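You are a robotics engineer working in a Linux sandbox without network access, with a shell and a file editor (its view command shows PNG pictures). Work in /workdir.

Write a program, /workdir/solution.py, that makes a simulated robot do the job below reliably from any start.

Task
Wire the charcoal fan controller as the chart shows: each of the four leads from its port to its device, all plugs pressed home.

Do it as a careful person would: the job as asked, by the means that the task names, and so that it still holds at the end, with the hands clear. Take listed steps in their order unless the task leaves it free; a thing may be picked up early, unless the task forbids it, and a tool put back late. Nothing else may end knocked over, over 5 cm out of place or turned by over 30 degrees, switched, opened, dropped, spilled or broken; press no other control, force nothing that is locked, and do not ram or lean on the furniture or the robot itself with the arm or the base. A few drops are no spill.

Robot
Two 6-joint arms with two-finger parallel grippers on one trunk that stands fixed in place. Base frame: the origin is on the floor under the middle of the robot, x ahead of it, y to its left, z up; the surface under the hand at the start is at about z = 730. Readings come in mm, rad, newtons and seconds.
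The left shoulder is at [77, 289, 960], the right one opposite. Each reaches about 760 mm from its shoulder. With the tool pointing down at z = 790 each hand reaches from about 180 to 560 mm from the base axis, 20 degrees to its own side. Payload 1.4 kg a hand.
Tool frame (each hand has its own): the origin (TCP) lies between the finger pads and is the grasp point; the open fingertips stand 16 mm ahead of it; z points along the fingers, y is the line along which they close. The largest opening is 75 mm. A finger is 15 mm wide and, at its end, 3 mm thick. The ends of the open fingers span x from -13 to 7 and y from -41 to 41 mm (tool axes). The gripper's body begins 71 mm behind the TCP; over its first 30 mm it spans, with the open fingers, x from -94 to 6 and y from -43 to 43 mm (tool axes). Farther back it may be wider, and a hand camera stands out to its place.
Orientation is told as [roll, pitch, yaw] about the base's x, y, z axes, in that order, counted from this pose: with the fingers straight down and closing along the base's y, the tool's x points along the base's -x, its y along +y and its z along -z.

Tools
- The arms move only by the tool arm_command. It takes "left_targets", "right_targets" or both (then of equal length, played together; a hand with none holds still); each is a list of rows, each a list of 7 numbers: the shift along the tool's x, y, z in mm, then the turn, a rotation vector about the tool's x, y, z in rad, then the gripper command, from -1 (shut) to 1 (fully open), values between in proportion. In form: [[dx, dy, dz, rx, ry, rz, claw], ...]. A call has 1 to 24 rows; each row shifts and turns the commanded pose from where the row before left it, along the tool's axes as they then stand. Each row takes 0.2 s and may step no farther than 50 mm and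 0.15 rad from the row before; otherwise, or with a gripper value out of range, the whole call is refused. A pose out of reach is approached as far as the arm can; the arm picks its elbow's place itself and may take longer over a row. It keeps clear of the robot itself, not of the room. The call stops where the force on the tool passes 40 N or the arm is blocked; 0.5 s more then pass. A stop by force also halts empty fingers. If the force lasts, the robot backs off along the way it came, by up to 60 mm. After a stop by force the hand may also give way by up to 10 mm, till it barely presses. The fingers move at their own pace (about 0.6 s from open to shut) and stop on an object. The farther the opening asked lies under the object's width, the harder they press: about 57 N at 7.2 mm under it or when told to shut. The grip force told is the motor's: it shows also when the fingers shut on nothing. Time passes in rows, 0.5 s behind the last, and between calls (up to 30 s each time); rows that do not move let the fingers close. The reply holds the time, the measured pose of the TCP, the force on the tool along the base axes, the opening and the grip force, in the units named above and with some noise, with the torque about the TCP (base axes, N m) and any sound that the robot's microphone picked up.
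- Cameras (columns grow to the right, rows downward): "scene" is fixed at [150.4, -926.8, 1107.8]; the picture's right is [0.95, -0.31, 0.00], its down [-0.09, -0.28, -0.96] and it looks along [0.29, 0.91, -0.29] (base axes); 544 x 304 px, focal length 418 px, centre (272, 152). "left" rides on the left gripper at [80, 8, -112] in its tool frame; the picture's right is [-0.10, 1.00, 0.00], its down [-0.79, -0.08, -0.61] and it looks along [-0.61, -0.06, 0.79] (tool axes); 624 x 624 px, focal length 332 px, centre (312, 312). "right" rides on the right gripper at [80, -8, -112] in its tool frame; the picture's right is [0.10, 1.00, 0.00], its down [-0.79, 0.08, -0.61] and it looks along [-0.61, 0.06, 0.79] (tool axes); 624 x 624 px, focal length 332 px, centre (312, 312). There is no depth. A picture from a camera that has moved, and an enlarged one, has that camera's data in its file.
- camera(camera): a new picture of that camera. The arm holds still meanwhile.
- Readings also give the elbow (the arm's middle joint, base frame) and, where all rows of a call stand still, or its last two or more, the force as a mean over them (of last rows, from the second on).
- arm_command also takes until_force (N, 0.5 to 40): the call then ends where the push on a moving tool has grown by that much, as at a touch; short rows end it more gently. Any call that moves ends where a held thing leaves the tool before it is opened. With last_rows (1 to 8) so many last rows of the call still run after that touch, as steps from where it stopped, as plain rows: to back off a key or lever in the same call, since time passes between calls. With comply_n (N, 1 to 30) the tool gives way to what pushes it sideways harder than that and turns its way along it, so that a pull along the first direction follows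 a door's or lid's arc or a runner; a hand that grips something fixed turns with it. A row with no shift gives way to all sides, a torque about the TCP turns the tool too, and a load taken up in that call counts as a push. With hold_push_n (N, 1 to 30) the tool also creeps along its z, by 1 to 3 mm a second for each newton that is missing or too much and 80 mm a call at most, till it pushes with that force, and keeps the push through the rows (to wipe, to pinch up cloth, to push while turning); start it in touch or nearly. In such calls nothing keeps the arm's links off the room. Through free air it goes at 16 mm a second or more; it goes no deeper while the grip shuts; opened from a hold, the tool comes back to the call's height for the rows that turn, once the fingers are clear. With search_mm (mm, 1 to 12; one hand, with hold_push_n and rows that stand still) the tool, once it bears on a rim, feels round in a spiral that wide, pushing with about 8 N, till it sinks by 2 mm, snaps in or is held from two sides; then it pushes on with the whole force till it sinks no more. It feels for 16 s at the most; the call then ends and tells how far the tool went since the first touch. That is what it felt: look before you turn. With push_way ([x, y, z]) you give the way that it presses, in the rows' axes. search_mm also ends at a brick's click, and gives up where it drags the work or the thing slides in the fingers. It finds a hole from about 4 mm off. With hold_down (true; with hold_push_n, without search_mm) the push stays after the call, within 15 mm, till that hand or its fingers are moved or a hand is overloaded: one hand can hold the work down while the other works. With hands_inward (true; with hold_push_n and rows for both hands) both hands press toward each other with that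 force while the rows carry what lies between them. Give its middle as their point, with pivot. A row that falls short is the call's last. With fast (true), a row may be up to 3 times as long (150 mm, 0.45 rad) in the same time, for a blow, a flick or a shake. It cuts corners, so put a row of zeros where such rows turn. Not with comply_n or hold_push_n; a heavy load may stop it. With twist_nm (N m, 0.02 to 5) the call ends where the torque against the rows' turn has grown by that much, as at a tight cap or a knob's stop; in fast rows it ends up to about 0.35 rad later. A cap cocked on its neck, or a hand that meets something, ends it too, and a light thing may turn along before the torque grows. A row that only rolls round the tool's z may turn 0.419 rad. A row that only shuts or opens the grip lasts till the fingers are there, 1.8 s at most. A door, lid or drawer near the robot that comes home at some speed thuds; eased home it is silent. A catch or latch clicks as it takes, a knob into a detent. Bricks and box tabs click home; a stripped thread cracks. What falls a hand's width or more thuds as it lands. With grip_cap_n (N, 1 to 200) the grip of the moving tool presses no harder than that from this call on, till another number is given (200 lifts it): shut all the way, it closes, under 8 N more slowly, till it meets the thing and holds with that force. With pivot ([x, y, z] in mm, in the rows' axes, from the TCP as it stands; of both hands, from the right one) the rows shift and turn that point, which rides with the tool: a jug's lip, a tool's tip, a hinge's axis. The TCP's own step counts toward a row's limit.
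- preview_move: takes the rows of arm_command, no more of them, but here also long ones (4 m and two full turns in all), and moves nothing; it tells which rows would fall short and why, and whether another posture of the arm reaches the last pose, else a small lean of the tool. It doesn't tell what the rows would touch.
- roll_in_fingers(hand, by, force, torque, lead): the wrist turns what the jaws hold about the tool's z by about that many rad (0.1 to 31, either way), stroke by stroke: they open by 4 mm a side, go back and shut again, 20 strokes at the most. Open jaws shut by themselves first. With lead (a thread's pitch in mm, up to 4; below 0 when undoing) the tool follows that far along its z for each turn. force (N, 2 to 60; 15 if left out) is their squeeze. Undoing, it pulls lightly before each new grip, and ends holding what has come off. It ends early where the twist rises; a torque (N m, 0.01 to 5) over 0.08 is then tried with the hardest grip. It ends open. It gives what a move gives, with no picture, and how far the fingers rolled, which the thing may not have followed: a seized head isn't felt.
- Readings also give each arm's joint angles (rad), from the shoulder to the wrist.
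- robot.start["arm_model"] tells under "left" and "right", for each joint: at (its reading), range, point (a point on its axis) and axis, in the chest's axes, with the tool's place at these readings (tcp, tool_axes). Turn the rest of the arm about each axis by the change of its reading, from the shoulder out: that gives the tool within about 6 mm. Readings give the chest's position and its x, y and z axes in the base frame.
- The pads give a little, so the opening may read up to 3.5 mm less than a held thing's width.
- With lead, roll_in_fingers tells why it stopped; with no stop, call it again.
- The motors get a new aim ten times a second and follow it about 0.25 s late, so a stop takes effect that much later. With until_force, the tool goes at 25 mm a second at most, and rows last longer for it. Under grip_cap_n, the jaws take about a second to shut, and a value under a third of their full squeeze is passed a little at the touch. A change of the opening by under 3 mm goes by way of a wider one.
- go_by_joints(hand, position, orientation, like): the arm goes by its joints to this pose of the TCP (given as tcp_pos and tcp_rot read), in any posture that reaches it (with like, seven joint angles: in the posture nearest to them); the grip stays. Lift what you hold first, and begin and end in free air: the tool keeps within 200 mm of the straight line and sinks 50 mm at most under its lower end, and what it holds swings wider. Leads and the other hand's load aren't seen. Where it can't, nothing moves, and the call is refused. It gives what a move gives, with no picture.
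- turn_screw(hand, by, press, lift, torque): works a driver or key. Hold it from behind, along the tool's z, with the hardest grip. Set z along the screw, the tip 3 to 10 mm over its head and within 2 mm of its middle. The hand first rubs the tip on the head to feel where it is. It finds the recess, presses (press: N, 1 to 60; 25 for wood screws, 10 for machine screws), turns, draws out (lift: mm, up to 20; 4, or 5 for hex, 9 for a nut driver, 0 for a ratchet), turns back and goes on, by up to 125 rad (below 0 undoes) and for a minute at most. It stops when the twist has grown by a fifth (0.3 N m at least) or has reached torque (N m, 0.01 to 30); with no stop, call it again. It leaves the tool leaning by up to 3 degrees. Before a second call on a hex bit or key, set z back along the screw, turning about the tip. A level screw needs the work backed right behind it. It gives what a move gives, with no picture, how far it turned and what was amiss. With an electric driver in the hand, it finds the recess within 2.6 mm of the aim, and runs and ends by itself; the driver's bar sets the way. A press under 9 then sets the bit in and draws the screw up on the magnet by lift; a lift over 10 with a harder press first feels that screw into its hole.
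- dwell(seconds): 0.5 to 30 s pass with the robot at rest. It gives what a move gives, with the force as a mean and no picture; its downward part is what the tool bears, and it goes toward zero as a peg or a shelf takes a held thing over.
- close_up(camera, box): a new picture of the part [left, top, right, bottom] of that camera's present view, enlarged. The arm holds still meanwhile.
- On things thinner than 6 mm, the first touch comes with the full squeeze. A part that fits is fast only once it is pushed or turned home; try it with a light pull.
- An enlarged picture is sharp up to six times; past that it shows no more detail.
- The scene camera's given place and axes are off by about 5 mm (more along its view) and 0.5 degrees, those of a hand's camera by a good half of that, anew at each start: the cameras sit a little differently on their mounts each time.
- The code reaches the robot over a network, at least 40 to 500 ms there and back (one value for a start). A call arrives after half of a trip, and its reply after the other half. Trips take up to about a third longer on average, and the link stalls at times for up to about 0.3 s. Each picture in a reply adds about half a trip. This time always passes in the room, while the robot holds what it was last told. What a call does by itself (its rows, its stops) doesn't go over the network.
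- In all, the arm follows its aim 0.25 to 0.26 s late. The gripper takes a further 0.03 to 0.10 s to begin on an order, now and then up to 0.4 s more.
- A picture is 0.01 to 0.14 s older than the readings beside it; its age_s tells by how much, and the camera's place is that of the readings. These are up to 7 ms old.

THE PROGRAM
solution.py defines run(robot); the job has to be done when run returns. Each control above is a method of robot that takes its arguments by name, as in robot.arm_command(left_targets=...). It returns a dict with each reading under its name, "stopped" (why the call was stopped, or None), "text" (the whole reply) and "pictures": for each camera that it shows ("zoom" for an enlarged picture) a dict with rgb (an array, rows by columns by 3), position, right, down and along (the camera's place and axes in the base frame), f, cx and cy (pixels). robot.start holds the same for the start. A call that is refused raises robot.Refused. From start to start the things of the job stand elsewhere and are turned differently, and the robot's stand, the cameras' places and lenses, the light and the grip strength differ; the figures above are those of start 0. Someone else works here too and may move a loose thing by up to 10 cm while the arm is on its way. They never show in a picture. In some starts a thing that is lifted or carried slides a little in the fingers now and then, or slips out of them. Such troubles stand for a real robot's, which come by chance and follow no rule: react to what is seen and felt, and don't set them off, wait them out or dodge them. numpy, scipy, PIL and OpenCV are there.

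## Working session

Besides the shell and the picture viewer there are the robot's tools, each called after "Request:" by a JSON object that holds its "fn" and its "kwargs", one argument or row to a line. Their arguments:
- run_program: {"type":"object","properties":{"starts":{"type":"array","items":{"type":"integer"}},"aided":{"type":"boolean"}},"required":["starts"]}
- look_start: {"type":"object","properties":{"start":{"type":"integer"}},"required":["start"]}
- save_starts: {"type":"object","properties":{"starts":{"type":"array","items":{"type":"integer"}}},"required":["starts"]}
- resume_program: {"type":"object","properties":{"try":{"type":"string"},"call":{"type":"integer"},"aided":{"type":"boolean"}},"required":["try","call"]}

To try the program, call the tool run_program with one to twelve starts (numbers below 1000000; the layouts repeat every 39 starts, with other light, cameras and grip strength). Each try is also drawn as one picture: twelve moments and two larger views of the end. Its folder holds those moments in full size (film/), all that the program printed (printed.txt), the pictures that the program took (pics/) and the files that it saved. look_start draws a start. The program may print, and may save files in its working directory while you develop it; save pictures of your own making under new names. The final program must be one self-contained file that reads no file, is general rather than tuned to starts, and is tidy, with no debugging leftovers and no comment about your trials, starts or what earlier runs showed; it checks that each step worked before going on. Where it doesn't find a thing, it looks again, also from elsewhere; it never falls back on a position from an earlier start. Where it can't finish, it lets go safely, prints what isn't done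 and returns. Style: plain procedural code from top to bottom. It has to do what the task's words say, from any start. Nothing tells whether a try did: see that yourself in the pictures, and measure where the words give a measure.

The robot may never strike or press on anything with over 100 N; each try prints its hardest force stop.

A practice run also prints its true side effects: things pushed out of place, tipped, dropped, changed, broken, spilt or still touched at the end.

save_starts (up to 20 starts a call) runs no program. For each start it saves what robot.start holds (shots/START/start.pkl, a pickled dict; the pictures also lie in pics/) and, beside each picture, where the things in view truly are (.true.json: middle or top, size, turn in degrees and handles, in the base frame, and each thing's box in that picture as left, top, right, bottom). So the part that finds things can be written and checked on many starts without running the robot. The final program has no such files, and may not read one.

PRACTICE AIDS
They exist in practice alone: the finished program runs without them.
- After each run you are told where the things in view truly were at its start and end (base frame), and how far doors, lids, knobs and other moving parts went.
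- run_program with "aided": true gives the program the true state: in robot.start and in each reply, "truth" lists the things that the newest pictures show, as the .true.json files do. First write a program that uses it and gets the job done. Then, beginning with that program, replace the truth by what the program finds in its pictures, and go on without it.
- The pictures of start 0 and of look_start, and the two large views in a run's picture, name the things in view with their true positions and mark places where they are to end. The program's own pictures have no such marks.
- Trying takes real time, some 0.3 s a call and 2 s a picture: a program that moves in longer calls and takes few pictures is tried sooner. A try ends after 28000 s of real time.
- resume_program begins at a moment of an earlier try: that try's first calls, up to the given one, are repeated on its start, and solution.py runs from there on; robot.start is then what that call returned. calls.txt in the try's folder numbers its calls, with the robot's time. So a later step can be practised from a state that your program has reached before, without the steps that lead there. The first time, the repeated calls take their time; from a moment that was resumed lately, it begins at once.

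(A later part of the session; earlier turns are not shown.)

View /workdir/view/scenes.png

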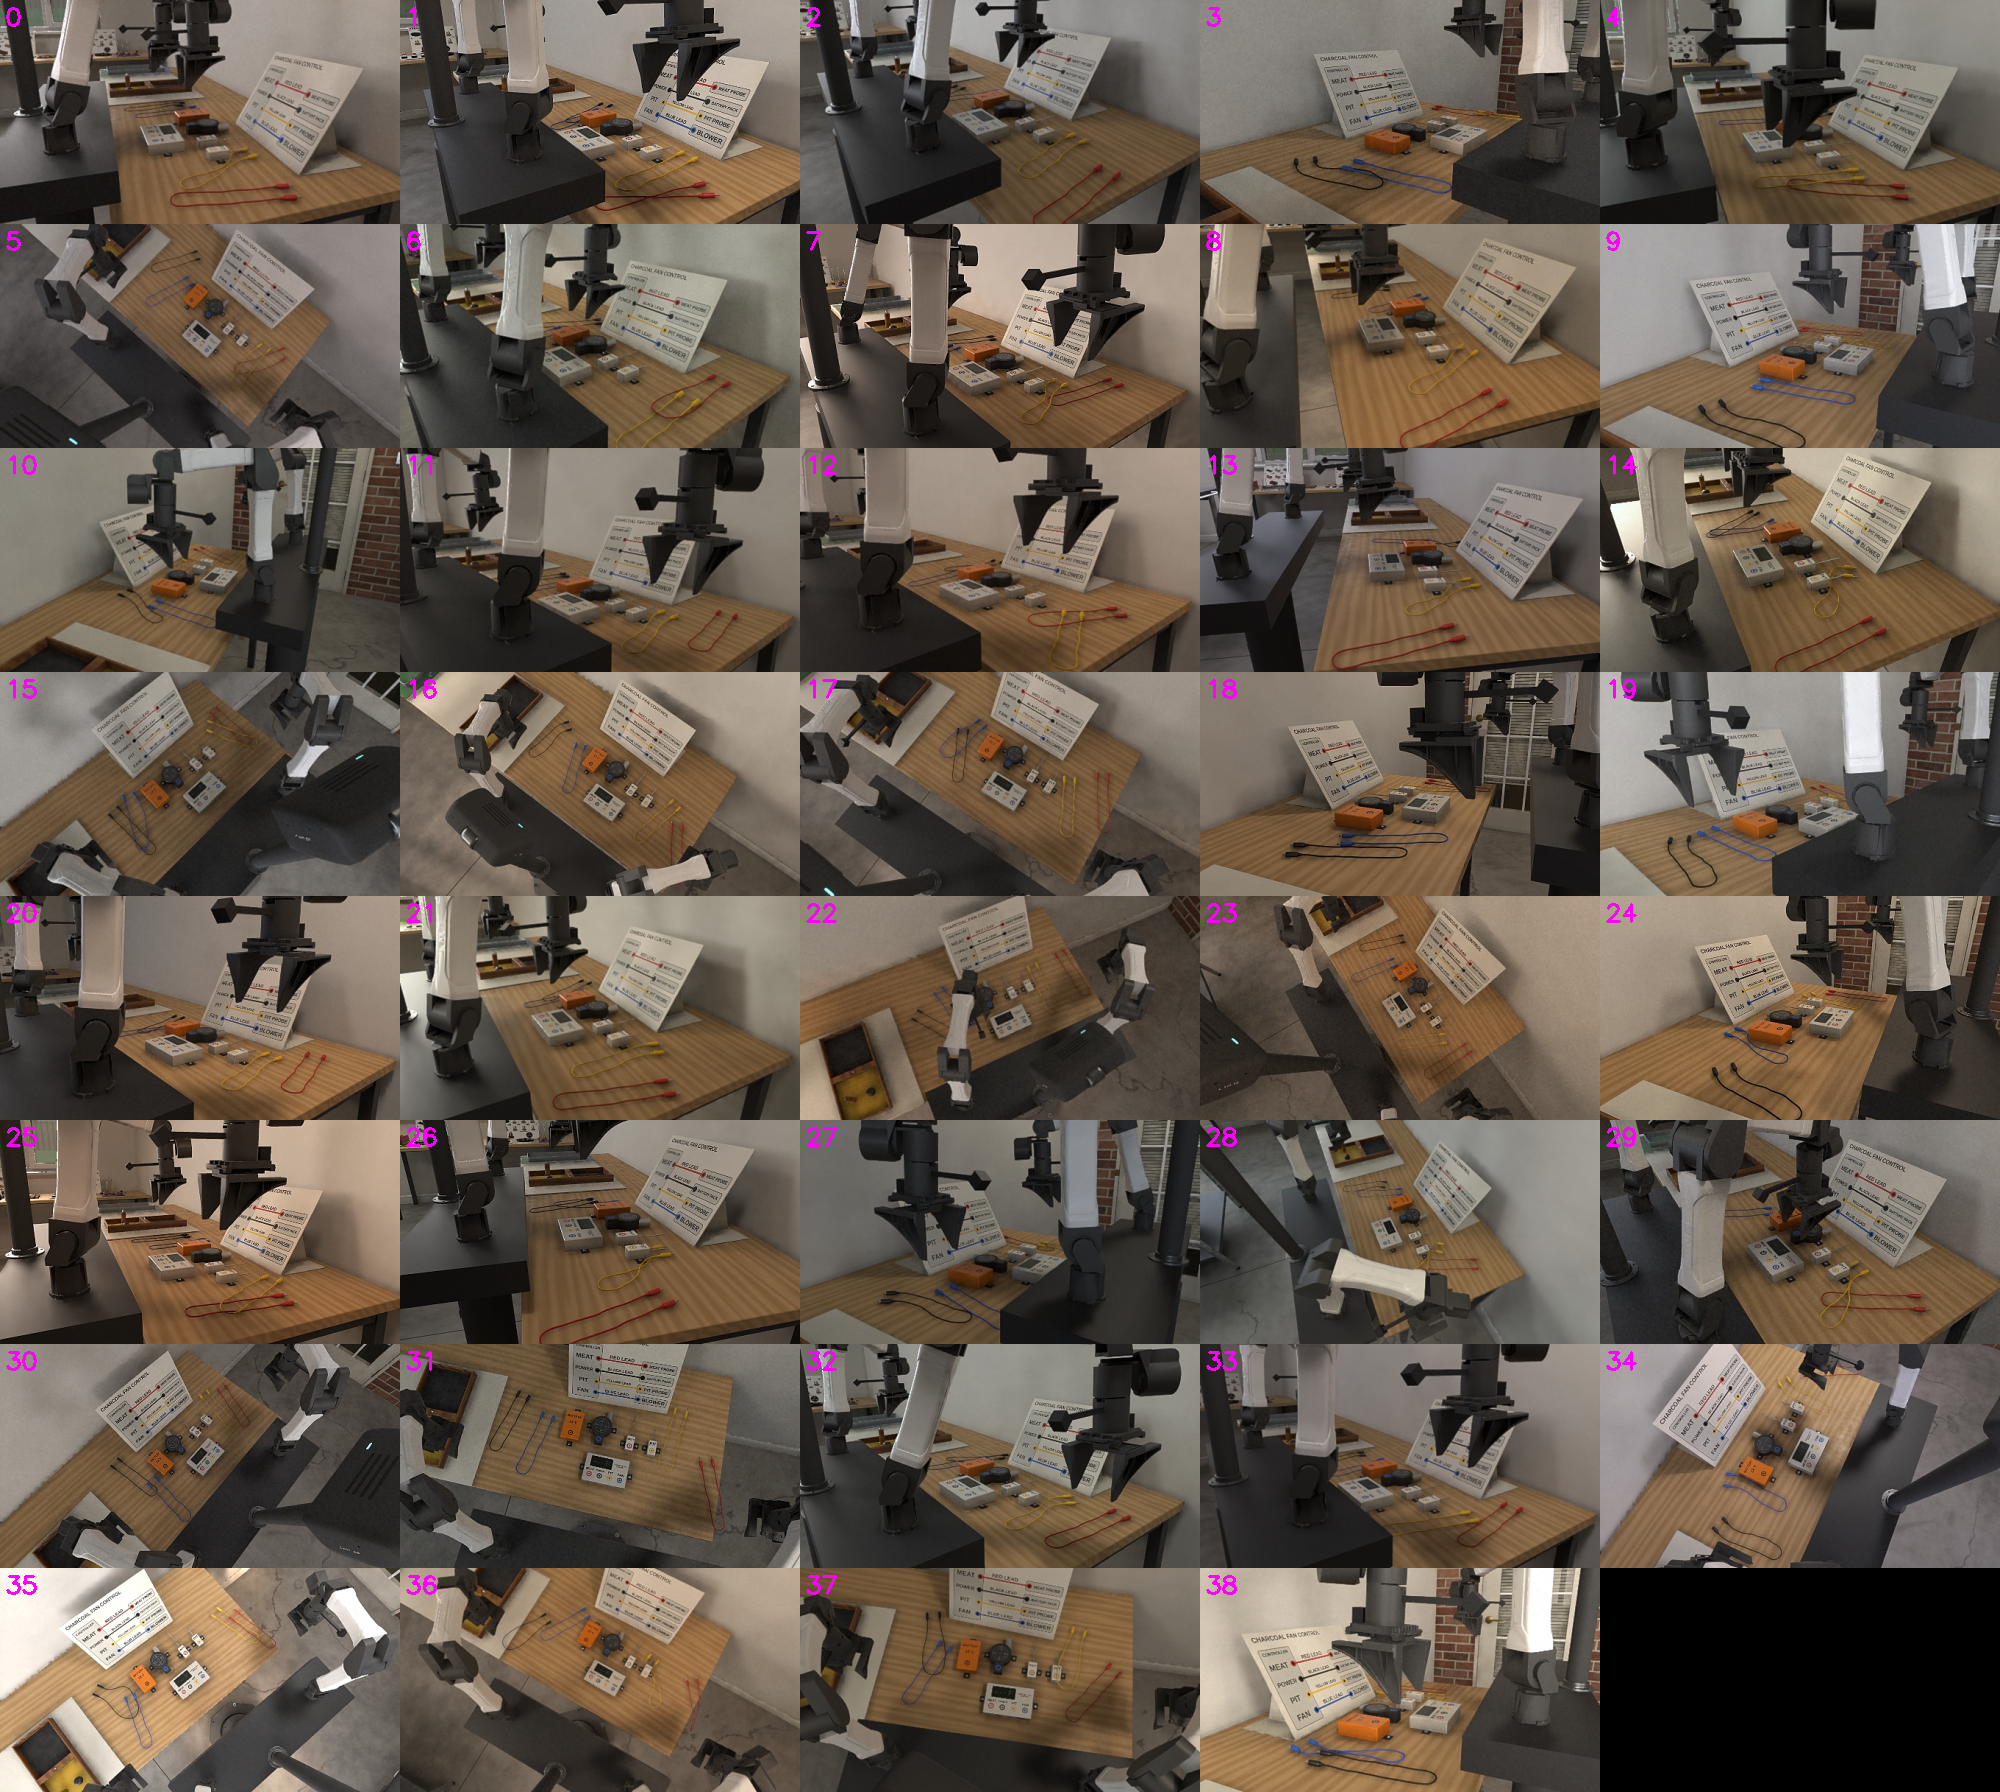

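```bash
cd /workdir; cat > dev/base.py <<'E'
import numpy as np, cv2, pickle
from scipy.spatial.transform import Rotation as Rot
R0=np.diag([-1.,1.,-1.])
LOG=[]
S={}
def pose(h,r=None):
    r=r or S['last']
    return np.array(r[h+'_tcp_pos'],float), Rot.from_euler('xyz',r[h+'_tcp_rot']).as_matrix()@R0
def ori(yaw=0,tilt=0,roll=0):
    return Rot.from_euler('ZYX',[yaw,-tilt,roll],degrees=True).as_matrix()@R0
def init(robot):
    S['r']=robot; S['last']=robot.start; S['grip']={'left':1.,'right':1.}
    for h in ('left','right'):
        if robot.start[h+'_opening']<70: S['grip'][h]=-1. if robot.start[h+'_finger_force']>3 else robot.start[h+'_opening']/37.5-1
def call(name,**kw):
    r=getattr(S['r'],name)(**kw)
    if 'left_tcp_pos' in r: S['last']=r
    LOG.append((name,kw,{k:v for k,v in r.items() if k!='pictures'},list(r.get('pictures',{}) or {})))
    return r
def show(h,tag=''):
    r=S['last']
    print(tag,h,'t',r['time'],'pos',r[h+'_tcp_pos'],'rot',np.round(np.degrees(r[h+'_tcp_rot']),1),'F',r[h+'_wrist_force'],'T',r[h+'_torque'],'op',r[h+'_opening'],r[h+'_finger_force'],'j',r[h+'_joint angles'],r['stopped'] or '')
def rows_to(p0,Ra,p1,Rb,g,step=40,ang=0.12):
    rv=Rot.from_matrix(Ra.T@Rb).as_rotvec()
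    n=int(max(1,np.ceil(np.linalg.norm(p1-p0)/step),np.ceil(np.linalg.norm(rv)/ang)))
    rows=[];R=Ra
    for i in range(n):
        rows.append([*map(float,R.T@(p1-p0)/n),*map(float,rv/n),g]); R=R@Rot.from_rotvec(rv/n).as_matrix()
    return rows
def move(h,p,R=None,g=None,step=40,ang=.12,**kw):
    p0,Ra=pose(h)
    if R is None: R=Ra
    if g is not None: S['grip'][h]=g
    rows=rows_to(p0,Ra,np.array(p,float),R,S['grip'][h],step,ang)
    for i in range(0,len(rows),24):
        r=call('arm_command',**{h+'_targets':rows[i:i+24]},**kw)
        if r['stopped']: break
    return r
def save(name,pic):
    cv2.imwrite(name+'.png',pic['rgb'][:,:,::-1])
    pickle.dump((pic,{k:v for k,v in S['last'].items() if k!='pictures'}),open(name+'.pkl','wb'))
def snap(cam,name):
    r=call('camera',camera=cam); p=r['pictures'][cam]; save(name,p); return p
def zoom(cam,box,name):
    r=call('close_up',camera=cam,box=[int(b) for b in box]); p=r['pictures']['zoom']; save(name,p); return p
def proj(pic,P):
    d=np.asarray(P,float)-pic['position']; z=d@pic['along']
    return np.stack([pic['cx']+pic['f']*(d@pic['right'])/z,pic['cy']+pic['f']*(d@pic['down'])/z],-1)
def dump(): pickle.dump(LOG,open('log.pkl','wb'))
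E
cat > dev/e1.py <<'E'
def run(robot):
    init(robot)
    h='right'
    print([m for m in dir(robot) if not m.startswith('_')])
    r=move(h,[480,-390,830],ori(-13,0)); show(h,'a'); print(r['text'],list(r.get('pictures',{})))
    r=call('arm_command',right_targets=[[0,0,0,0,0,0,1]]); show(h,'zero')
    r=call('arm_command',right_targets=[[0,0,0,0,0,0,1]]); show(h,'zero')
    for i in range(3):
        r=call('arm_command',right_targets=[[1,0,0,0,0,0,1]]); show(h,'x+1')
    for i in range(4):
        r=call('arm_command',right_targets=[[-1,0,0,0,0,0,1]]); show(h,'x-1')
    for i in range(4):
        r=call('arm_command',right_targets=[[0,1,0,0,0,0,1]]); show(h,'y+1')
    for i in range(4):
        r=call('arm_command',right_targets=[[0,-1,0,0,0,0,1]]); show(h,'y-1')
    for i in range(4):
        r=call('arm_command',right_targets=[[0,0,1,0,0,0,1]]); show(h,'z+1')
    for i in range(4):
        r=call('arm_command',right_targets=[[0,0,-1,0,0,0,1]]); show(h,'z-1')
    move(h,[510,-392,780],ori(-13,0)); show(h)
    p=snap(h,'plug_top'); u=proj(p,[531,-392,736]); print(u)
    z=zoom(h,[u[0]-52,u[1]-52,u[0]+52,u[1]+52],'plug_zoom'); print({k:(v if k!='rgb' else v.shape) for k,v in z.items()}); print(S['last']['text'])
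    move(h,[480,-380,790],ori(60,0)); show(h)
    p=snap(h,'plug_side'); u=proj(p,[531,-392,736]); print(u)
    zoom(h,[u[0]-52,u[1]-52,u[0]+52,u[1]+52],'plug_side_zoom')
    move(h,[400,-250,850],ori(0,0)); show(h)
    move(h,[380,-100,820],ori(0,0)); show(h)
    p=snap(h,'sock')
    zoom(h,[260,200,364,304],'sock_zoom')
    move(h,[400,-100,880],ori(0,0)); show(h)
    move('left',[380,180,900],ori(-90,20)); show('left')
    snap('left','gripper_side')
    p=snap('scene','scene'); u=proj(p,pose(h)[0]+[0,0,60])
    zoom('scene',[u[0]-80,u[1]-60,u[0]+80,u[1]+60],'scene_zoom')
    dump()
E
cat dev/base.py dev/e1.py > solution.py
```

```text
(no output)
```

Request:
{"fn": "run_program", "kwargs": {
  "starts": [0],
  "aided": true
}}

```text
start 0: the program ran to its end; ended at 35 s after 41 calls; force stops 0; side effects: none; picture: runs/003_start0/film.png
truly, at the start (base frame, mm): red lead middle [381.0, -383.0, 732.0]; red plug middle [531.0, -392.0, 736.0], turned -103.0 degrees; red plug middle [520.0, -439.0, 736.0], turned -103.0 degrees; black lead middle [347.0, 397.0, 732.0]; black plug middle [498.0, 410.0, 736.0], turned -117.0 degrees; black plug middle [476.0, 367.0, 736.0], turned -117.0 degrees; yellow lead middle [408.0, -264.0, 732.0]; yellow plug middle [532.0, -176.0, 736.0], turned -82.0 degrees; yellow plug middle [538.0, -224.0, 736.0], turned -82.0 degrees; blue lead middle [380.0, 288.0, 732.0]; blue plug middle [524.0, 323.0, 736.0], turned -86.0 degrees; blue plug middle [527.0, 275.0, 736.0], turned -86.0 degrees; wiring chart middle [702.0, -148.0, 863.0], turned -92.0 degrees
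truly, at the end (base frame, mm): red lead middle [381.0, -383.0, 732.0]; red plug middle [531.0, -392.0, 736.0], turned -103.0 degrees; red plug middle [520.0, -439.0, 736.0], turned -103.0 degrees; black lead middle [347.0, 397.0, 732.0]; black plug middle [498.0, 410.0, 736.0], turned -117.0 degrees; black plug middle [476.0, 367.0, 736.0], turned -117.0 degrees; yellow lead middle [408.0, -264.0, 732.0]; yellow plug middle [532.0, -176.0, 736.0], turned -82.0 degrees; yellow plug middle [538.0, -224.0, 736.0], turned -82.0 degrees; blue lead middle [380.0, 288.0, 732.0]; blue plug middle [524.0, 323.0, 736.0], turned -86.0 degrees; blue plug middle [527.0, 275.0, 736.0], turned -86.0 degrees; wiring chart middle [702.0, -148.0, 863.0], turned -92.0 degrees
3, -0.01] op 74.9 0.1 j [-0.211, 0.897, 0.0, 1.121, 1.114, 1.573, 0.017] 
z-1 right t 21.3 pos [482.3, -389.8, 832.1] rot [ -0.1  -0.6 -13.1] F [-1.8, 0.2, 0.0] T [0.0, -0.02, 0.0] op 74.9 0.0 j [-0.211, 0.897, 0.0, 1.119, 1.114, 1.573, 0.017] 
z-1 right t 22.1 pos [481.9, -390.0, 832.3] rot [ -0.1  -0.5 -13.1] F [-2.7, 0.6, -1.1] T [-0.01, -0.01, -0.02] op 74.9 0.1 j [-0.211, 0.897, 0.0, 1.119, 1.115, 1.573, 0.017] 
 right t 23.1 pos [508.0, -393.5, 782.0] rot [ -0.1   0.5 -12.9] F [-5.8, 0.1, 0.4] T [-0.04, 0.03, 0.03] op 74.9 0.1 j [-0.208, 1.117, 0.0, 0.909, 1.124, 1.573, 0.019] 
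[319.04842239 287.38915328]
{'position': array([ 429. , -382.6,  893.7]), 'right': array([ 0.1277,  0.9918, -0.0018]), 'down': array([ 0.7897, -0.1005,  0.6052]), 'along': array([ 0.6001, -0.0787, -0.7961]), 'f': 1988.8, 'cx': 270.0, 'cy': 462.0, 'age_s': 0.033, 'rgb': (624, 624, 3)}
time: 23.1
left_tcp_pos: [316.6, 103.7, 959.0]
left_tcp_rot: [-0.012, -0.002, -0.003]
left_wrist_force: [0.4, -0.7, 0.3]
left_torque: [0.02, 0.05, -0.01]
left_opening: 74.9
left_finger_force: 0.1
left_joint angles: [0.574, 0.33, 0.0, 1.524, 1.283, 1.562, 0.571]
left_elbow: [147.9, 242.9, 1210.1]
right_tcp_pos: [508.0, -393.5, 782.0]
right_tcp_rot: [-0.002, 0.009, -0.225]
right_wrist_force: [-5.8, 0.1, 0.4]
right_torque: [-0.04, 0.03, 0.03]
right_opening: 74.9
right_finger_force: 0.1
right_joint angles: [-0.208, 1.117, 0.0, 0.909, 1.124, 1.573, 0.019]
right_elbow: [312.1, -353.1, 1075.9]
right joints allow a turn about the tool's z of: [2.094, -2.094]
chest position: [-0.1, -0.1, 959.9]
chest axes: [[1.0, 0.0, 0.0], [0.0, 1.0, 0.0], [0.0, 0.0, 1.0]]
 right t 26.2 pos [478.3, -381.2, 779.5] rot [ 0.6  0.2 59.4] F [3.0, -0.5, -1.7] T [0.0, 0.03, 0.02] op 74.9 0.0 j [-0.098, 0.859, 0.0, 1.414, 0.88, 1.569, -1.136] 
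[213.15846355 272.37569101]
 right t 28.9 pos [402.5, -249.1, 851.1] rot [ 0.5 -0.4  0.9] F [2.0, -0.4, -0.3] T [-0.03, -0.04, 0.02] op 74.9 0.1 j [0.129, 0.534, 0.0, 1.663, 0.935, 1.562, 0.113] 
 right t 30.3 pos [377.7, -100.7, 825.8] rot [ 0.3 -0.2  0.2] F [-1.5, -0.8, -0.3] T [0.04, 0.01, 0.01] op 74.9 0.1 j [0.503, 0.656, 0.0, 1.574, 0.904, 1.567, 0.499] 
 right t 31.6 pos [398.3, -95.9, 880.3] rot [ 0.  -0.1 -0.4] F [-3.6, -2.2, -0.2] T [0.05, -0.03, -0.01] op 74.9 0.2 j [0.49, 0.675, 0.0, 1.318, 1.148, 1.573, 0.497] 
 left t 35.0 pos [380.1, 179.8, 900.5] rot [  0.  -19.6 -90.1] F [-1.7, -0.6, 0.0] T [0.05, -0.01, 0.04] op 74.9 0.0 j [0.319, 0.255, 0.0, 1.838, 0.939, 1.246, -1.234]
```

```bash
cd /workdir; ls runs/003_start0 runs/003_start0/*/; head -70 runs/003_start0/printed.txt | cut -c1-230; head -5 runs/003_start0/calls.txt
```

```text
runs/003_start0:
calls.txt
film
film.png
gripper_side.pkl
gripper_side.png
log.pkl
pics
plug_side.pkl
plug_side.png
plug_side_zoom.pkl
plug_side_zoom.png
plug_top.pkl
plug_top.png
plug_zoom.pkl
plug_zoom.png
printed.txt
scene.pkl
scene.png
scene_zoom.pkl
scene_zoom.png
sock.pkl
sock.png
sock_zoom.pkl
sock_zoom.png
solution.py

runs/003_start0/film/:
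00_0s.png
01_5s.png
02_5s.png
03_11s.png
04_16s.png
05_22s.png
06_22s.png
07_29s.png
08_35s.png
09_35s.png
10_35s.png
11_35s.png

runs/003_start0/pics/:
000_left.json
000_left.png
000_right.json
000_right.png
000_scene.json
000_scene.png
032_right.json
032_right.png
033_zoom.json
033_zoom.png
035_right.json
035_right.png
036_zoom.json
036_zoom.png
040_right.json
040_right.png
041_zoom.json
041_zoom.png
045_left.json
045_left.png
046_scene.json
046_scene.png
047_zoom.json
047_zoom.png
['Refused', 'start']
a right t 2.0 pos [480.0, -388.6, 833.7] rot [ -0.1  -0.6 -13.2] F [-4.6, 0.4, -0.4] T [0.0, -0.02, 0.0] op 74.9 0.0 j [-0.209, 0.883, 0.0, 1.138, 1.108, 1.573, 0.021] 
time: 2.0
left_tcp_pos: [316.6, 103.7, 959.0]
left_tcp_rot: [-0.012, -0.002, -0.003]
left_wrist_force: [-0.7, 0.0, 0.1]
left_torque: [0.02, 0.01, -0.01]
left_opening: 74.9
left_finger_force: 0.0
left_joint angles: [0.574, 0.33, 0.0, 1.524, 1.283, 1.562, 0.571]
left_elbow: [147.9, 242.9, 1210.1]
right_tcp_pos: [480.0, -388.6, 833.7]
right_tcp_rot: [-0.002, -0.01, -0.23]
right_wrist_force: [-4.6, 0.4, -0.4]
right_torque: [0.0, -0.02, 0.0]
right_opening: 74.9
right_finger_force: 0.0
right_joint angles: [-0.209, 0.883, 0.0, 1.138, 1.108, 1.573, 0.021]
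right_elbow: [279.0, -346.9, 1126.8]
right joints allow a turn about the tool's z of: [2.094, -2.094]
chest position: [-0.1, -0.1, 959.9]
chest axes: [[1.0, 0.0, 0.0], [0.0, 1.0, 0.0], [0.0, 0.0, 1.0]] []
zero right t 2.8 pos [480.2, -390.0, 834.5] rot [ -0.1  -0.7 -13.2] F [-3.0, 0.4, 0.6] T [-0.01, 0.0, -0.03] op 74.9 0.1 j [-0.211, 0.883, 0.0, 1.136, 1.11, 1.573, 0.019] 
zero right t 3.6 pos [480.2, -390.0, 834.5] rot [ -0.1  -0.7 -13.2] F [-3.5, 0.8, 0.1] T [-0.05, 0.0, -0.01] op 74.9 0.2 j [-0.211, 0.883, 0.0, 1.136, 1.11, 1.573, 0.019] 
x+1 right t 4.4 pos [480.4, -389.7, 834.5] rot [ -0.1  -0.7 -13.2] F [-2.7, 0.1, 0.1] T [0.0, 0.02, -0.04] op 74.9 0.1 j [-0.211, 0.883, 0.0, 1.136, 1.11, 1.573, 0.019] 
x+1 right t 5.2 pos [480.4, -389.9, 834.5] rot [ -0.1  -0.7 -13.2] F [-0.7, -0.3, 0.1] T [-0.01, 0.02, -0.01] op 74.9 0.0 j [-0.211, 0.883, 0.0, 1.136, 1.11, 1.573, 0.019] 
x+1 right t 6.0 pos [479.8, -389.8, 834.1] rot [ -0.1  -0.6 -13.2] F [0.3, -0.4, 0.3] T [0.0, 0.04, -0.03] op 74.9 0.2 j [-0.211, 0.883, 0.0, 1.14, 1.108, 1.573, 0.019] 
x-1 right t 6.8 pos [479.8, -389.5, 834.0] rot [ -0.1  -0.6 -13.1] F [0.0, 0.1, 0.0] T [0.02, -0.02, -0.01] op 74.9 0.0 j [-0.211, 0.883, 0.0, 1.138, 1.108, 1.573, 0.019] 
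x-1 right t 7.6 pos [480.1, -389.1, 834.1] rot [ -0.1  -0.6 -13.1] F [-1.6, 0.8, 0.3] T [-0.01, 0.0, -0.06] op 74.9 0.0 j [-0.211, 0.883, 0.0, 1.138, 1.11, 1.573, 0.019] 
x-1 right t 8.3 pos [480.0, -389.6, 833.7] rot [ -0.1  -0.5 -13.1] F [-3.4, 1.3, -0.6] T [0.01, -0.03, -0.03] op 74.9 0.0 j [-0.211, 0.885, 0.0, 1.136, 1.11, 1.573, 0.017] 
x-1 right t 9.1 pos [481.2, -390.0, 833.8] rot [ -0.1  -0.6 -13.1] F [-3.5, 1.1, 0.5] T [-0.01, -0.03, -0.02] op 74.9 0.0 j [-0.211, 0.89, 0.0, 1.126, 1.115, 1.573, 0.017] 
y+1 right t 9.9 pos [481.7, -389.9, 833.4] rot [ -0.1  -0.6 -13.1] F [-3.3, 0.2, -0.7] T [-0.02, -0.01, 0.01] op 74.9 0.1 j [-0.211, 0.892, 0.0, 1.124, 1.115, 1.573, 0.017] 
y+1 right t 10.7 pos [482.0, -388.8, 833.5] rot [ -0.1  -0.6 -13. ] F [-2.9, 0.9, -0.1] T [-0.04, -0.03, -0.01] op 74.9 0.1 j [-0.209, 0.892, 0.0, 1.124, 1.115, 1.573, 0.019] 
y+1 right t 11.7 pos [482.0, -388.5, 833.2] rot [ -0.1  -0.6 -13. ] F [-5.1, 1.9, 0.6] T [-0.01, -0.07, 0.05] op 74.9 0.0 j [-0.208, 0.894, 0.0, 1.122, 1.115, 1.573, 0.019] 
y+1 right t 12.5 pos [482.4, -388.3, 833.3] rot [ -0.1  -0.6 -12.9] F [-2.3, -0.4, -0.1] T [-0.02, -0.02, -0.02] op 74.9 0.1 j [-0.208, 0.895, 0.0, 1.121, 1.115, 1.573, 0.019] 
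y-1 right t 13.3 pos [482.4, -388.4, 833.3] rot [ -0.1  -0.6 -13. ] F [-2.6, 0.5, -0.8] T [0.0, -0.01, 0.02] op 74.9 0.0 j [-0.208, 0.895, 0.0, 1.121, 1.115, 1.573, 0.019] 
y-1 right t 14.1 pos [482.3, -388.9, 833.3] rot [ -0.1  -0.6 -13. ] F [-2.0, 0.7, -0.7] T [-0.05, -0.02, -0.01] op 74.9 0.1 j [-0.208, 0.895, 0.0, 1.121, 1.115, 1.573, 0.019] 
y-1 right t 14.9 pos [482.3, -389.1, 833.2] rot [ -0.1  -0.6 -13. ] F [-2.0, 0.9, 0.3] T [0.01, -0.01, -0.02] op 74.9 0.1 j [-0.209, 0.895, 0.0, 1.121, 1.115, 1.573, 0.017] 
y-1 right t 15.7 pos [482.2, -389.8, 833.2] rot [ -0.1  -0.6 -13.1] F [-1.5, -0.7, 0.6] T [0.03, -0.06, 0.01] op 74.9 0.1 j [-0.211, 0.895, 0.0, 1.121, 1.115, 1.573, 0.017] 
z+1 right t 16.5 pos [482.3, -389.6, 833.1] rot [ -0.1  -0.6 -13.1] F [-1.8, 0.1, 0.1] T [-0.06, -0.03, -0.05] op 74.9 0.1 j [-0.209, 0.895, 0.0, 1.121, 1.115, 1.573, 0.017] 
z+1 right t 17.3 pos [482.3, -390.0, 833.0] rot [ -0.1  -0.7 -13.1] F [-2.2, 1.0, 0.6] T [-0.03, -0.02, 0.02] op 74.9 0.0 j [-0.211, 0.895, 0.0, 1.121, 1.115, 1.573, 0.017] 
z+1 right t 18.1 pos [482.2, -389.8, 832.8] rot [ -0.1  -0.6 -13.1] F [-1.3, 0.6, 0.0] T [0.03, 0.04, -0.01] op 74.9 0.0 j [-0.211, 0.897, 0.0, 1.121, 1.115, 1.573, 0.017] 
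z+1 right t 18.9 pos [482.7, -390.2, 832.6] rot [ -0.1  -0.7 -13.1] F [-1.4, 0.1, -0.2] T [-0.05, 0.03, 0.01] op 74.9 0.0 j [-0.211, 0.897, 0.0, 1.121, 1.112, 1.573, 0.017] 
z-1 right t 19.7 pos [482.4, -389.7, 832.1] rot [ -0.1  -0.6 -13.1] F [-0.8, 0.2, 0.7] T [0.03, -0.02, 0.0] op 74.9 0.2 j [-0.211, 0.897, 0.0, 1.121, 1.114, 1.573, 0.017] 
z-1 right t 20.5 pos [482.3, -390.1, 832.1] rot [ -0.1  -0.6 -13.1] F [-1.9, 1.0, 0.2] T [0.02, -0.03, -0.01] op 74.9 0.1 j [-0.211, 0.897, 0.0, 1.121, 1.114, 1.573, 0.017] 
z-1 right t 21.3 pos [482.3, -389.8, 832.1] rot [ -0.1  -0.6 -13.1] F [-1.8, 0.2, 0.0] T [0.0, -0.02, 0.0] op 74.9 0.0 j [-0.211, 0.897, 0.0, 1.119, 1.114, 1.573, 0.017] 
z-1 right t 22.1 pos [481.9, -390.0, 832.3] rot [ -0.1  -0.5 -13.1] F [-2.7, 0.6, -1.1] T [-0.01, -0.01, -0.02] op 74.9 0.1 j [-0.211, 0.897, 0.0, 1.119, 1.115, 1.573, 0.017] 
 right t 23.1 pos [508.0, -393.5, 782.0] rot [ -0.1   0.5 -12.9] F [-5.8, 0.1, 0.4] T [-0.04, 0.03, 0.03] op 74.9 0.1 j [-0.208, 1.117, 0.0, 0.909, 1.124, 1.573, 0.019] 
[319.04842239 287.38915328]
{'position': array([ 429. , -382.6,  893.7]), 'right': array([ 0.1277,  0.9918, -0.0018]), 'down': array([ 0.7897, -0.1005,  0.6052]), 'along': array([ 0.6001, -0.0787, -0.7961]), 'f': 1988.8, 'cx': 270.0, 'cy': 462.0, 'age_s': 0.
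time: 23.1
left_tcp_pos: [316.6, 103.7, 959.0]
left_tcp_rot: [-0.012, -0.002, -0.003]
left_wrist_force: [0.4, -0.7, 0.3]
left_torque: [0.02, 0.05, -0.01]
left_opening: 74.9
left_finger_force: 0.1
left_joint angles: [0.574, 0.33, 0.0, 1.524, 1.283, 1.562, 0.571]
left_elbow: [147.9, 242.9, 1210.1]
right_tcp_pos: [508.0, -393.5, 782.0]
right_tcp_rot: [-0.002, 0.009, -0.225]
right_wrist_force: [-5.8, 0.1, 0.4]
right_torque: [-0.04, 0.03, 0.03]
right_opening: 74.9
right_finger_force: 0.1
right_joint angles: [-0.208, 1.117, 0.0, 0.909, 1.124, 1.573, 0.019]
right_elbow: [312.1, -353.1, 1075.9]
right joints allow a turn about the tool's z of: [2.094, -2.094]
chest position: [-0.1, -0.1, 959.9]
chest axes: [[1.0, 0.0, 0.0], [0.0, 1.0, 0.0], [0.0, 0.0, 1.0]]
1 2.0 s arm_command
2 2.8 s arm_command
3 3.6 s arm_command
4 4.4 s arm_command
5 5.2 s arm_command
```

```bash
cd /workdir; cat > dev/tile.py <<'E'
import sys,cv2,numpy as np,os
# tile.py out cols size files...
out,cols,size=sys.argv[1],int(sys.argv[2]),int(sys.argv[3])
ims=[]
for f in sys.argv[4:]:
    im=cv2.imread(f); s=size/max(im.shape[:2]); im=cv2.resize(im,None,fx=s,fy=s,interpolation=cv2.INTER_AREA if s<1 else cv2.INTER_CUBIC)
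    cv2.putText(im,os.path.basename(f)[:-4],(4,16),0,.55,(255,0,255),1); ims.append(im)
H=max(i.shape[0] for i in ims);W=max(i.shape[1] for i in ims)
ims=[cv2.copyMakeBorder(i,0,H-i.shape[0],0,W-i.shape[1],0) for i in ims]
while len(ims)%cols: ims.append(ims[0]*0)
cv2.imwrite('/workdir/view/'+out+'.png',np.vstack([np.hstack(ims[i:i+cols]) for i in range(0,len(ims),cols)]))
E
cd runs/003_start0; python3 ../../dev/tile.py t 4 480 plug_top.png plug_zoom.png plug_side.png plug_side_zoom.png sock.png sock_zoom.png gripper_side.png scene_zoom.png
```

```text
(no output)
```

View /workdir/view/t.png

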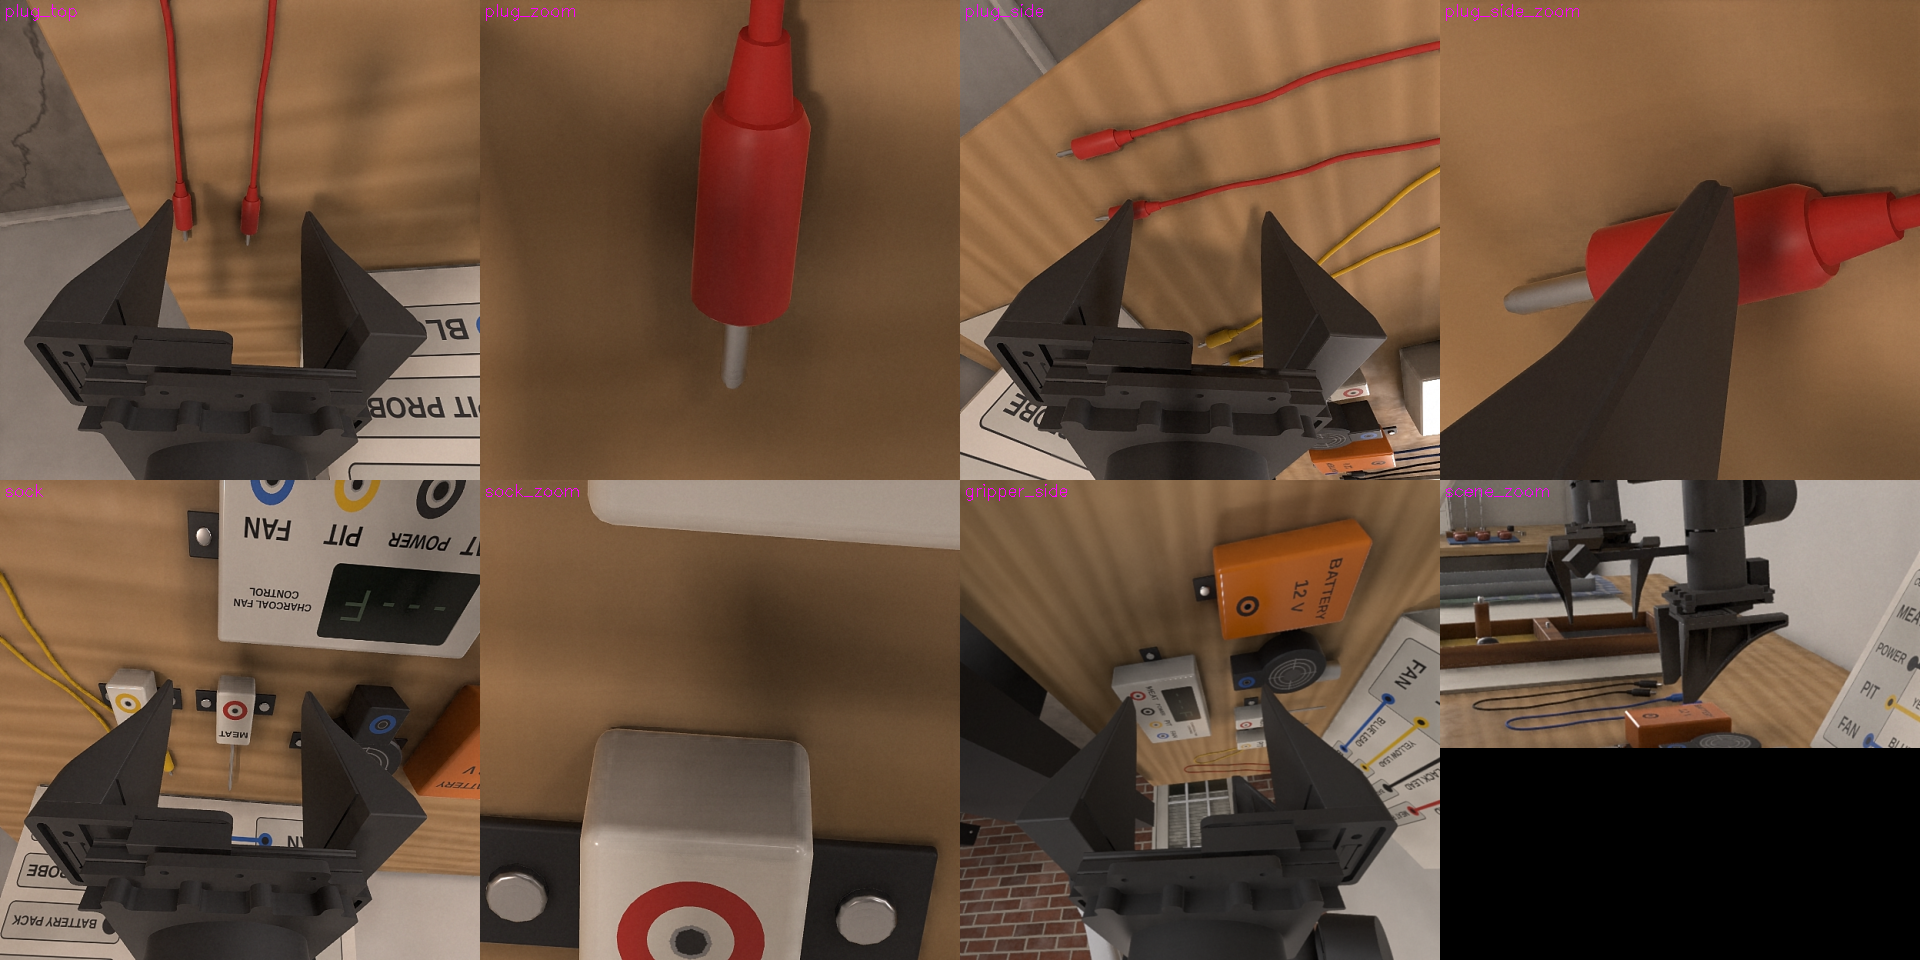

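```bash
cd /workdir; cat >> dev/base.py <<'E'
def ik(h,p,R):
    z=R[:,2]; W=np.asarray(p,float)-166.6*z-44*R[:,0]
    b=np.array([60,300 if h=='left' else -300,960.]); d=W-b
    az=np.arctan2(d[1],d[0]); er=np.array([np.cos(az),np.sin(az),0]); et=np.array([-er[1],er[0],0])
    tilt=np.arctan2(z@er,-z[2]); q5=np.arcsin(np.clip(z@et,-1,1))
    r=d@er-20-73.7*np.sin(tilt); hh=d[2]+73.7*np.cos(tilt); D=np.hypot(r,hh)
    c=np.clip((D*D-264**2-252.3**2)/(2*264*252.3),-1,1); e=np.arccos(c)
    q2=np.arctan2(r,hh)-np.arctan2(252.3*np.sin(e),264+252.3*c); q3=e+0.2403; q4=np.pi-q2-q3-tilt
    n=np.cos(tilt)*er+np.sin(tilt)*np.array([0,0,1.])
    q6=np.arctan2(np.cross(n,-R[:,0])@(-z),n@-R[:,0])
    return dict(az=az,q2=q2,q3=q3,q4=q4,q5=q5,q6=q6,D=D)
def grip(h,g,**kw):
    S['grip'][h]=g
    return call('arm_command',**{h+'_targets':[[0,0,0,0,0,0,g]]},**kw)
def go(h,p,R=None,tol=1.,n=2,**kw):
    for i in range(n+1):
        r=move(h,p,R,**kw)
        if r['stopped'] or np.linalg.norm(pose(h)[0]-p)<tol: break
    return r
def plugs(r,name):
    return [(t['centre'],t['yaw'],t['tilt']) for t in r.get('truth',[]) if t['name']==name+' plug']
E
cat > dev/e2.py <<'E'
def run(robot):
    init(robot)
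    # side views of the right gripper
    go('right',[380,-60,900],ori(0,0))
    go('left',[380,130,930],ori(-90,45)); show('left'); show('right')
    snap('left','gside')
    go('left',[330,250,930],ori(-30,20))
    h='right'
    c=np.array([531,-392,736.]); a=np.array([np.cos(np.radians(-13)),np.sin(np.radians(-13)),0])
    R=ori(-13,42)
    def tcp(G,R,gx=0,gz=8): return G-R@np.array([gx,0,gz])
    go(h,tcp(c+[0,0,60],R),R,g=-0.1); show(h)
    snap(h,'pre')
    go(h,tcp(c+[0,0,15],R),R); show(h)
    snap(h,'pre2')
    r=move(h,tcp(c+[0,0,-10],R),R,until_force=4); show(h,'touch'); print(r['text'])
    p=snap('scene','scene'); u=proj(p,pose(h)[0]+[-40,0,30]); zoom('scene',[u[0]-70,u[1]-50,u[0]+70,u[1]+50],'sz0')
    move(h,pose(h)[0]+[0,0,1.5]); show(h)
    grip(h,-1,grip_cap_n=10); show(h,'grip')
    snap(h,'grip'); print(plugs(S['last'],'red'))
    go(h,pose(h)[0]+[-60,0,80],ori(-13,0)); show(h)
    snap(h,'lift'); print(plugs(S['last'],'red'))
    zoom(h,[230,230,400,400],'liftz')
    p=snap('scene','scene1'); u=proj(p,pose(h)[0]+[-20,0,0]); zoom('scene',[u[0]-70,u[1]-50,u[0]+70,u[1]+50],'sz1')
    dump()
E
cat dev/base.py dev/e2.py > solution.py
```

```text
(no output)
```

Request:
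{"fn": "run_program", "kwargs": {
  "starts": [0],
  "aided": true
}}

```text
start 0: the program ran to its end; ended at 28 s after 29 calls; force stops 0; side effects: fc red lead a is still touched; picture: runs/004_start0/film.png
truly, at the start (base frame, mm): red lead middle [381.0, -383.0, 732.0]; red plug middle [531.0, -392.0, 736.0], turned -103.0 degrees; red plug middle [520.0, -439.0, 736.0], turned -103.0 degrees; black lead middle [347.0, 397.0, 732.0]; black plug middle [498.0, 410.0, 736.0], turned -117.0 degrees; black plug middle [476.0, 367.0, 736.0], turned -117.0 degrees; yellow lead middle [408.0, -264.0, 732.0]; yellow plug middle [532.0, -176.0, 736.0], turned -82.0 degrees; yellow plug middle [538.0, -224.0, 736.0], turned -82.0 degrees; blue lead middle [380.0, 288.0, 732.0]; blue plug middle [524.0, 323.0, 736.0], turned -86.0 degrees; blue plug middle [527.0, 275.0, 736.0], turned -86.0 degrees; wiring chart middle [702.0, -148.0, 863.0], turned -92.0 degrees
truly, at the end (base frame, mm): red lead middle [360.0, -385.0, 764.0]; red plug middle [464.0, -389.0, 810.0], turned -101.0 degrees; red plug middle [520.0, -440.0, 736.0], turned -103.0 degrees; black lead middle [347.0, 397.0, 732.0]; black plug middle [498.0, 410.0, 736.0], turned -117.0 degrees; black plug middle [476.0, 367.0, 736.0], turned -117.0 degrees; yellow lead middle [408.0, -264.0, 732.0]; yellow plug middle [532.0, -176.0, 736.0], turned -82.0 degrees; yellow plug middle [538.0, -224.0, 736.0], turned -82.0 degrees; blue lead middle [380.0, 288.0, 732.0]; blue plug middle [524.0, 323.0, 736.0], turned -86.0 degrees; wiring chart middle [702.0, -148.0, 863.0], turned -92.0 degrees
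op 74.9 0.1 j [0.257, 0.188, 0.0, 1.89, 0.808, 0.817, -1.215] 
 right t 7.4 pos [380.3, -59.5, 900.2] rot [-0.1  0.  -0.1] F [-1.9, -1.5, -0.2] T [0.04, 0.01, 0.06] op 74.9 0.0 j [0.583, 0.677, 0.0, 1.234, 1.23, 1.573, 0.586] 
 right t 16.0 pos [527.3, -390.7, 802.0] rot [  0.  -42.5 -12.7] F [-0.6, -0.3, -0.1] T [-0.02, -0.05, 0.03] op 33.4 0.1 j [-0.185, 0.571, 0.0, 1.997, -0.168, 1.595, 0.026] 
 right t 18.8 pos [525.4, -390.6, 756.3] rot [ -0.3 -41.9 -12.6] F [0.1, 0.3, 0.4] T [0.0, -0.05, 0.01] op 33.4 0.2 j [-0.183, 0.698, 0.0, 2.011, -0.298, 1.6, 0.028] 
touch right t 20.6 pos [526.8, -390.8, 742.5] rot [ -0.1 -42.2 -12.9] F [0.1, -0.1, 0.9] T [0.0, -0.01, -0.01] op 33.4 0.1 j [-0.185, 0.744, 0.0, 2.012, -0.351, 1.599, 0.03] stopped in row 1 (right hand): the force on the tool changed by as much as was asked; the commanded pose now lies on the row's line, as far along as the tool got
time: 20.6
left_tcp_pos: [330.1, 250.8, 929.8]
left_tcp_rot: [0.002, -0.349, -0.518]
left_wrist_force: [0.6, 0.4, -0.6]
left_torque: [-0.02, 0.04, 0.01]
left_opening: 74.9
left_finger_force: 0.0
left_joint angles: [0.161, -0.117, 0.0, 2.133, 0.798, 1.452, -0.337]
left_elbow: [49.0, 302.0, 1221.9]
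right_tcp_pos: [526.8, -390.8, 742.5]
right_tcp_rot: [-0.002, -0.736, -0.225]
right_wrist_force: [0.1, -0.1, 0.9]
right_torque: [0.0, -0.01, -0.01]
right_opening: 33.4
right_finger_force: 0.1
right_joint angles: [-0.185, 0.744, 0.0, 2.012, -0.351, 1.599, 0.03]
right_elbow: [255.2, -336.9, 1154.0]
right joints allow a turn about the tool's z of: [2.094, -2.094]
chest position: [-0.1, -0.1, 959.9]
chest axes: [[1.0, 0.0, 0.0], [0.0, 1.0, 0.0], [0.0, 0.0, 1.0]]
stopped in row 1 (right hand): the force on the tool changed by as much as was asked; the commanded pose now lies on the row's line, as far along as the tool got
 right t 21.6 pos [526.8, -391.2, 742.7] rot [ -0.1 -42.3 -12.9] F [0.2, -0.3, -1.5] T [-0.06, -0.02, 0.03] op 33.4 0.0 j [-0.185, 0.744, 0.0, 2.012, -0.351, 1.599, 0.03] 
grip right t 24.0 pos [526.4, -391.3, 742.6] rot [ -0.4 -42.2 -12.9] F [1.6, -0.9, 0.3] T [-0.05, -0.03, -0.01] op 11.0 13.1 j [-0.185, 0.744, 0.0, 2.012, -0.349, 1.606, 0.03] 
[([531.0, -392.0, 736.0], -106.0, 90), ([520.0, -439.0, 736.0], -103.0, 90)]
 right t 27.0 pos [466.1, -390.6, 822.3] rot [  0.2   0.4 -13. ] F [-2.0, 0.1, 1.0] T [0.0, 0.01, -0.07] op 11.0 13.4 j [-0.222, 0.857, 0.0, 1.236, 1.056, 1.567, 0.005] 
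[([464.0, -389.0, 810.0], -101.0, 48), ([520.0, -440.0, 736.0], -103.0, 90)]
```

```bash
cd /workdir/runs/004_start0; python3 ../../dev/tile.py t 4 480 gside.png pre.png pre2.png sz0.png grip.png lift.png liftz.png sz1.png
```

```text
(no output)
```

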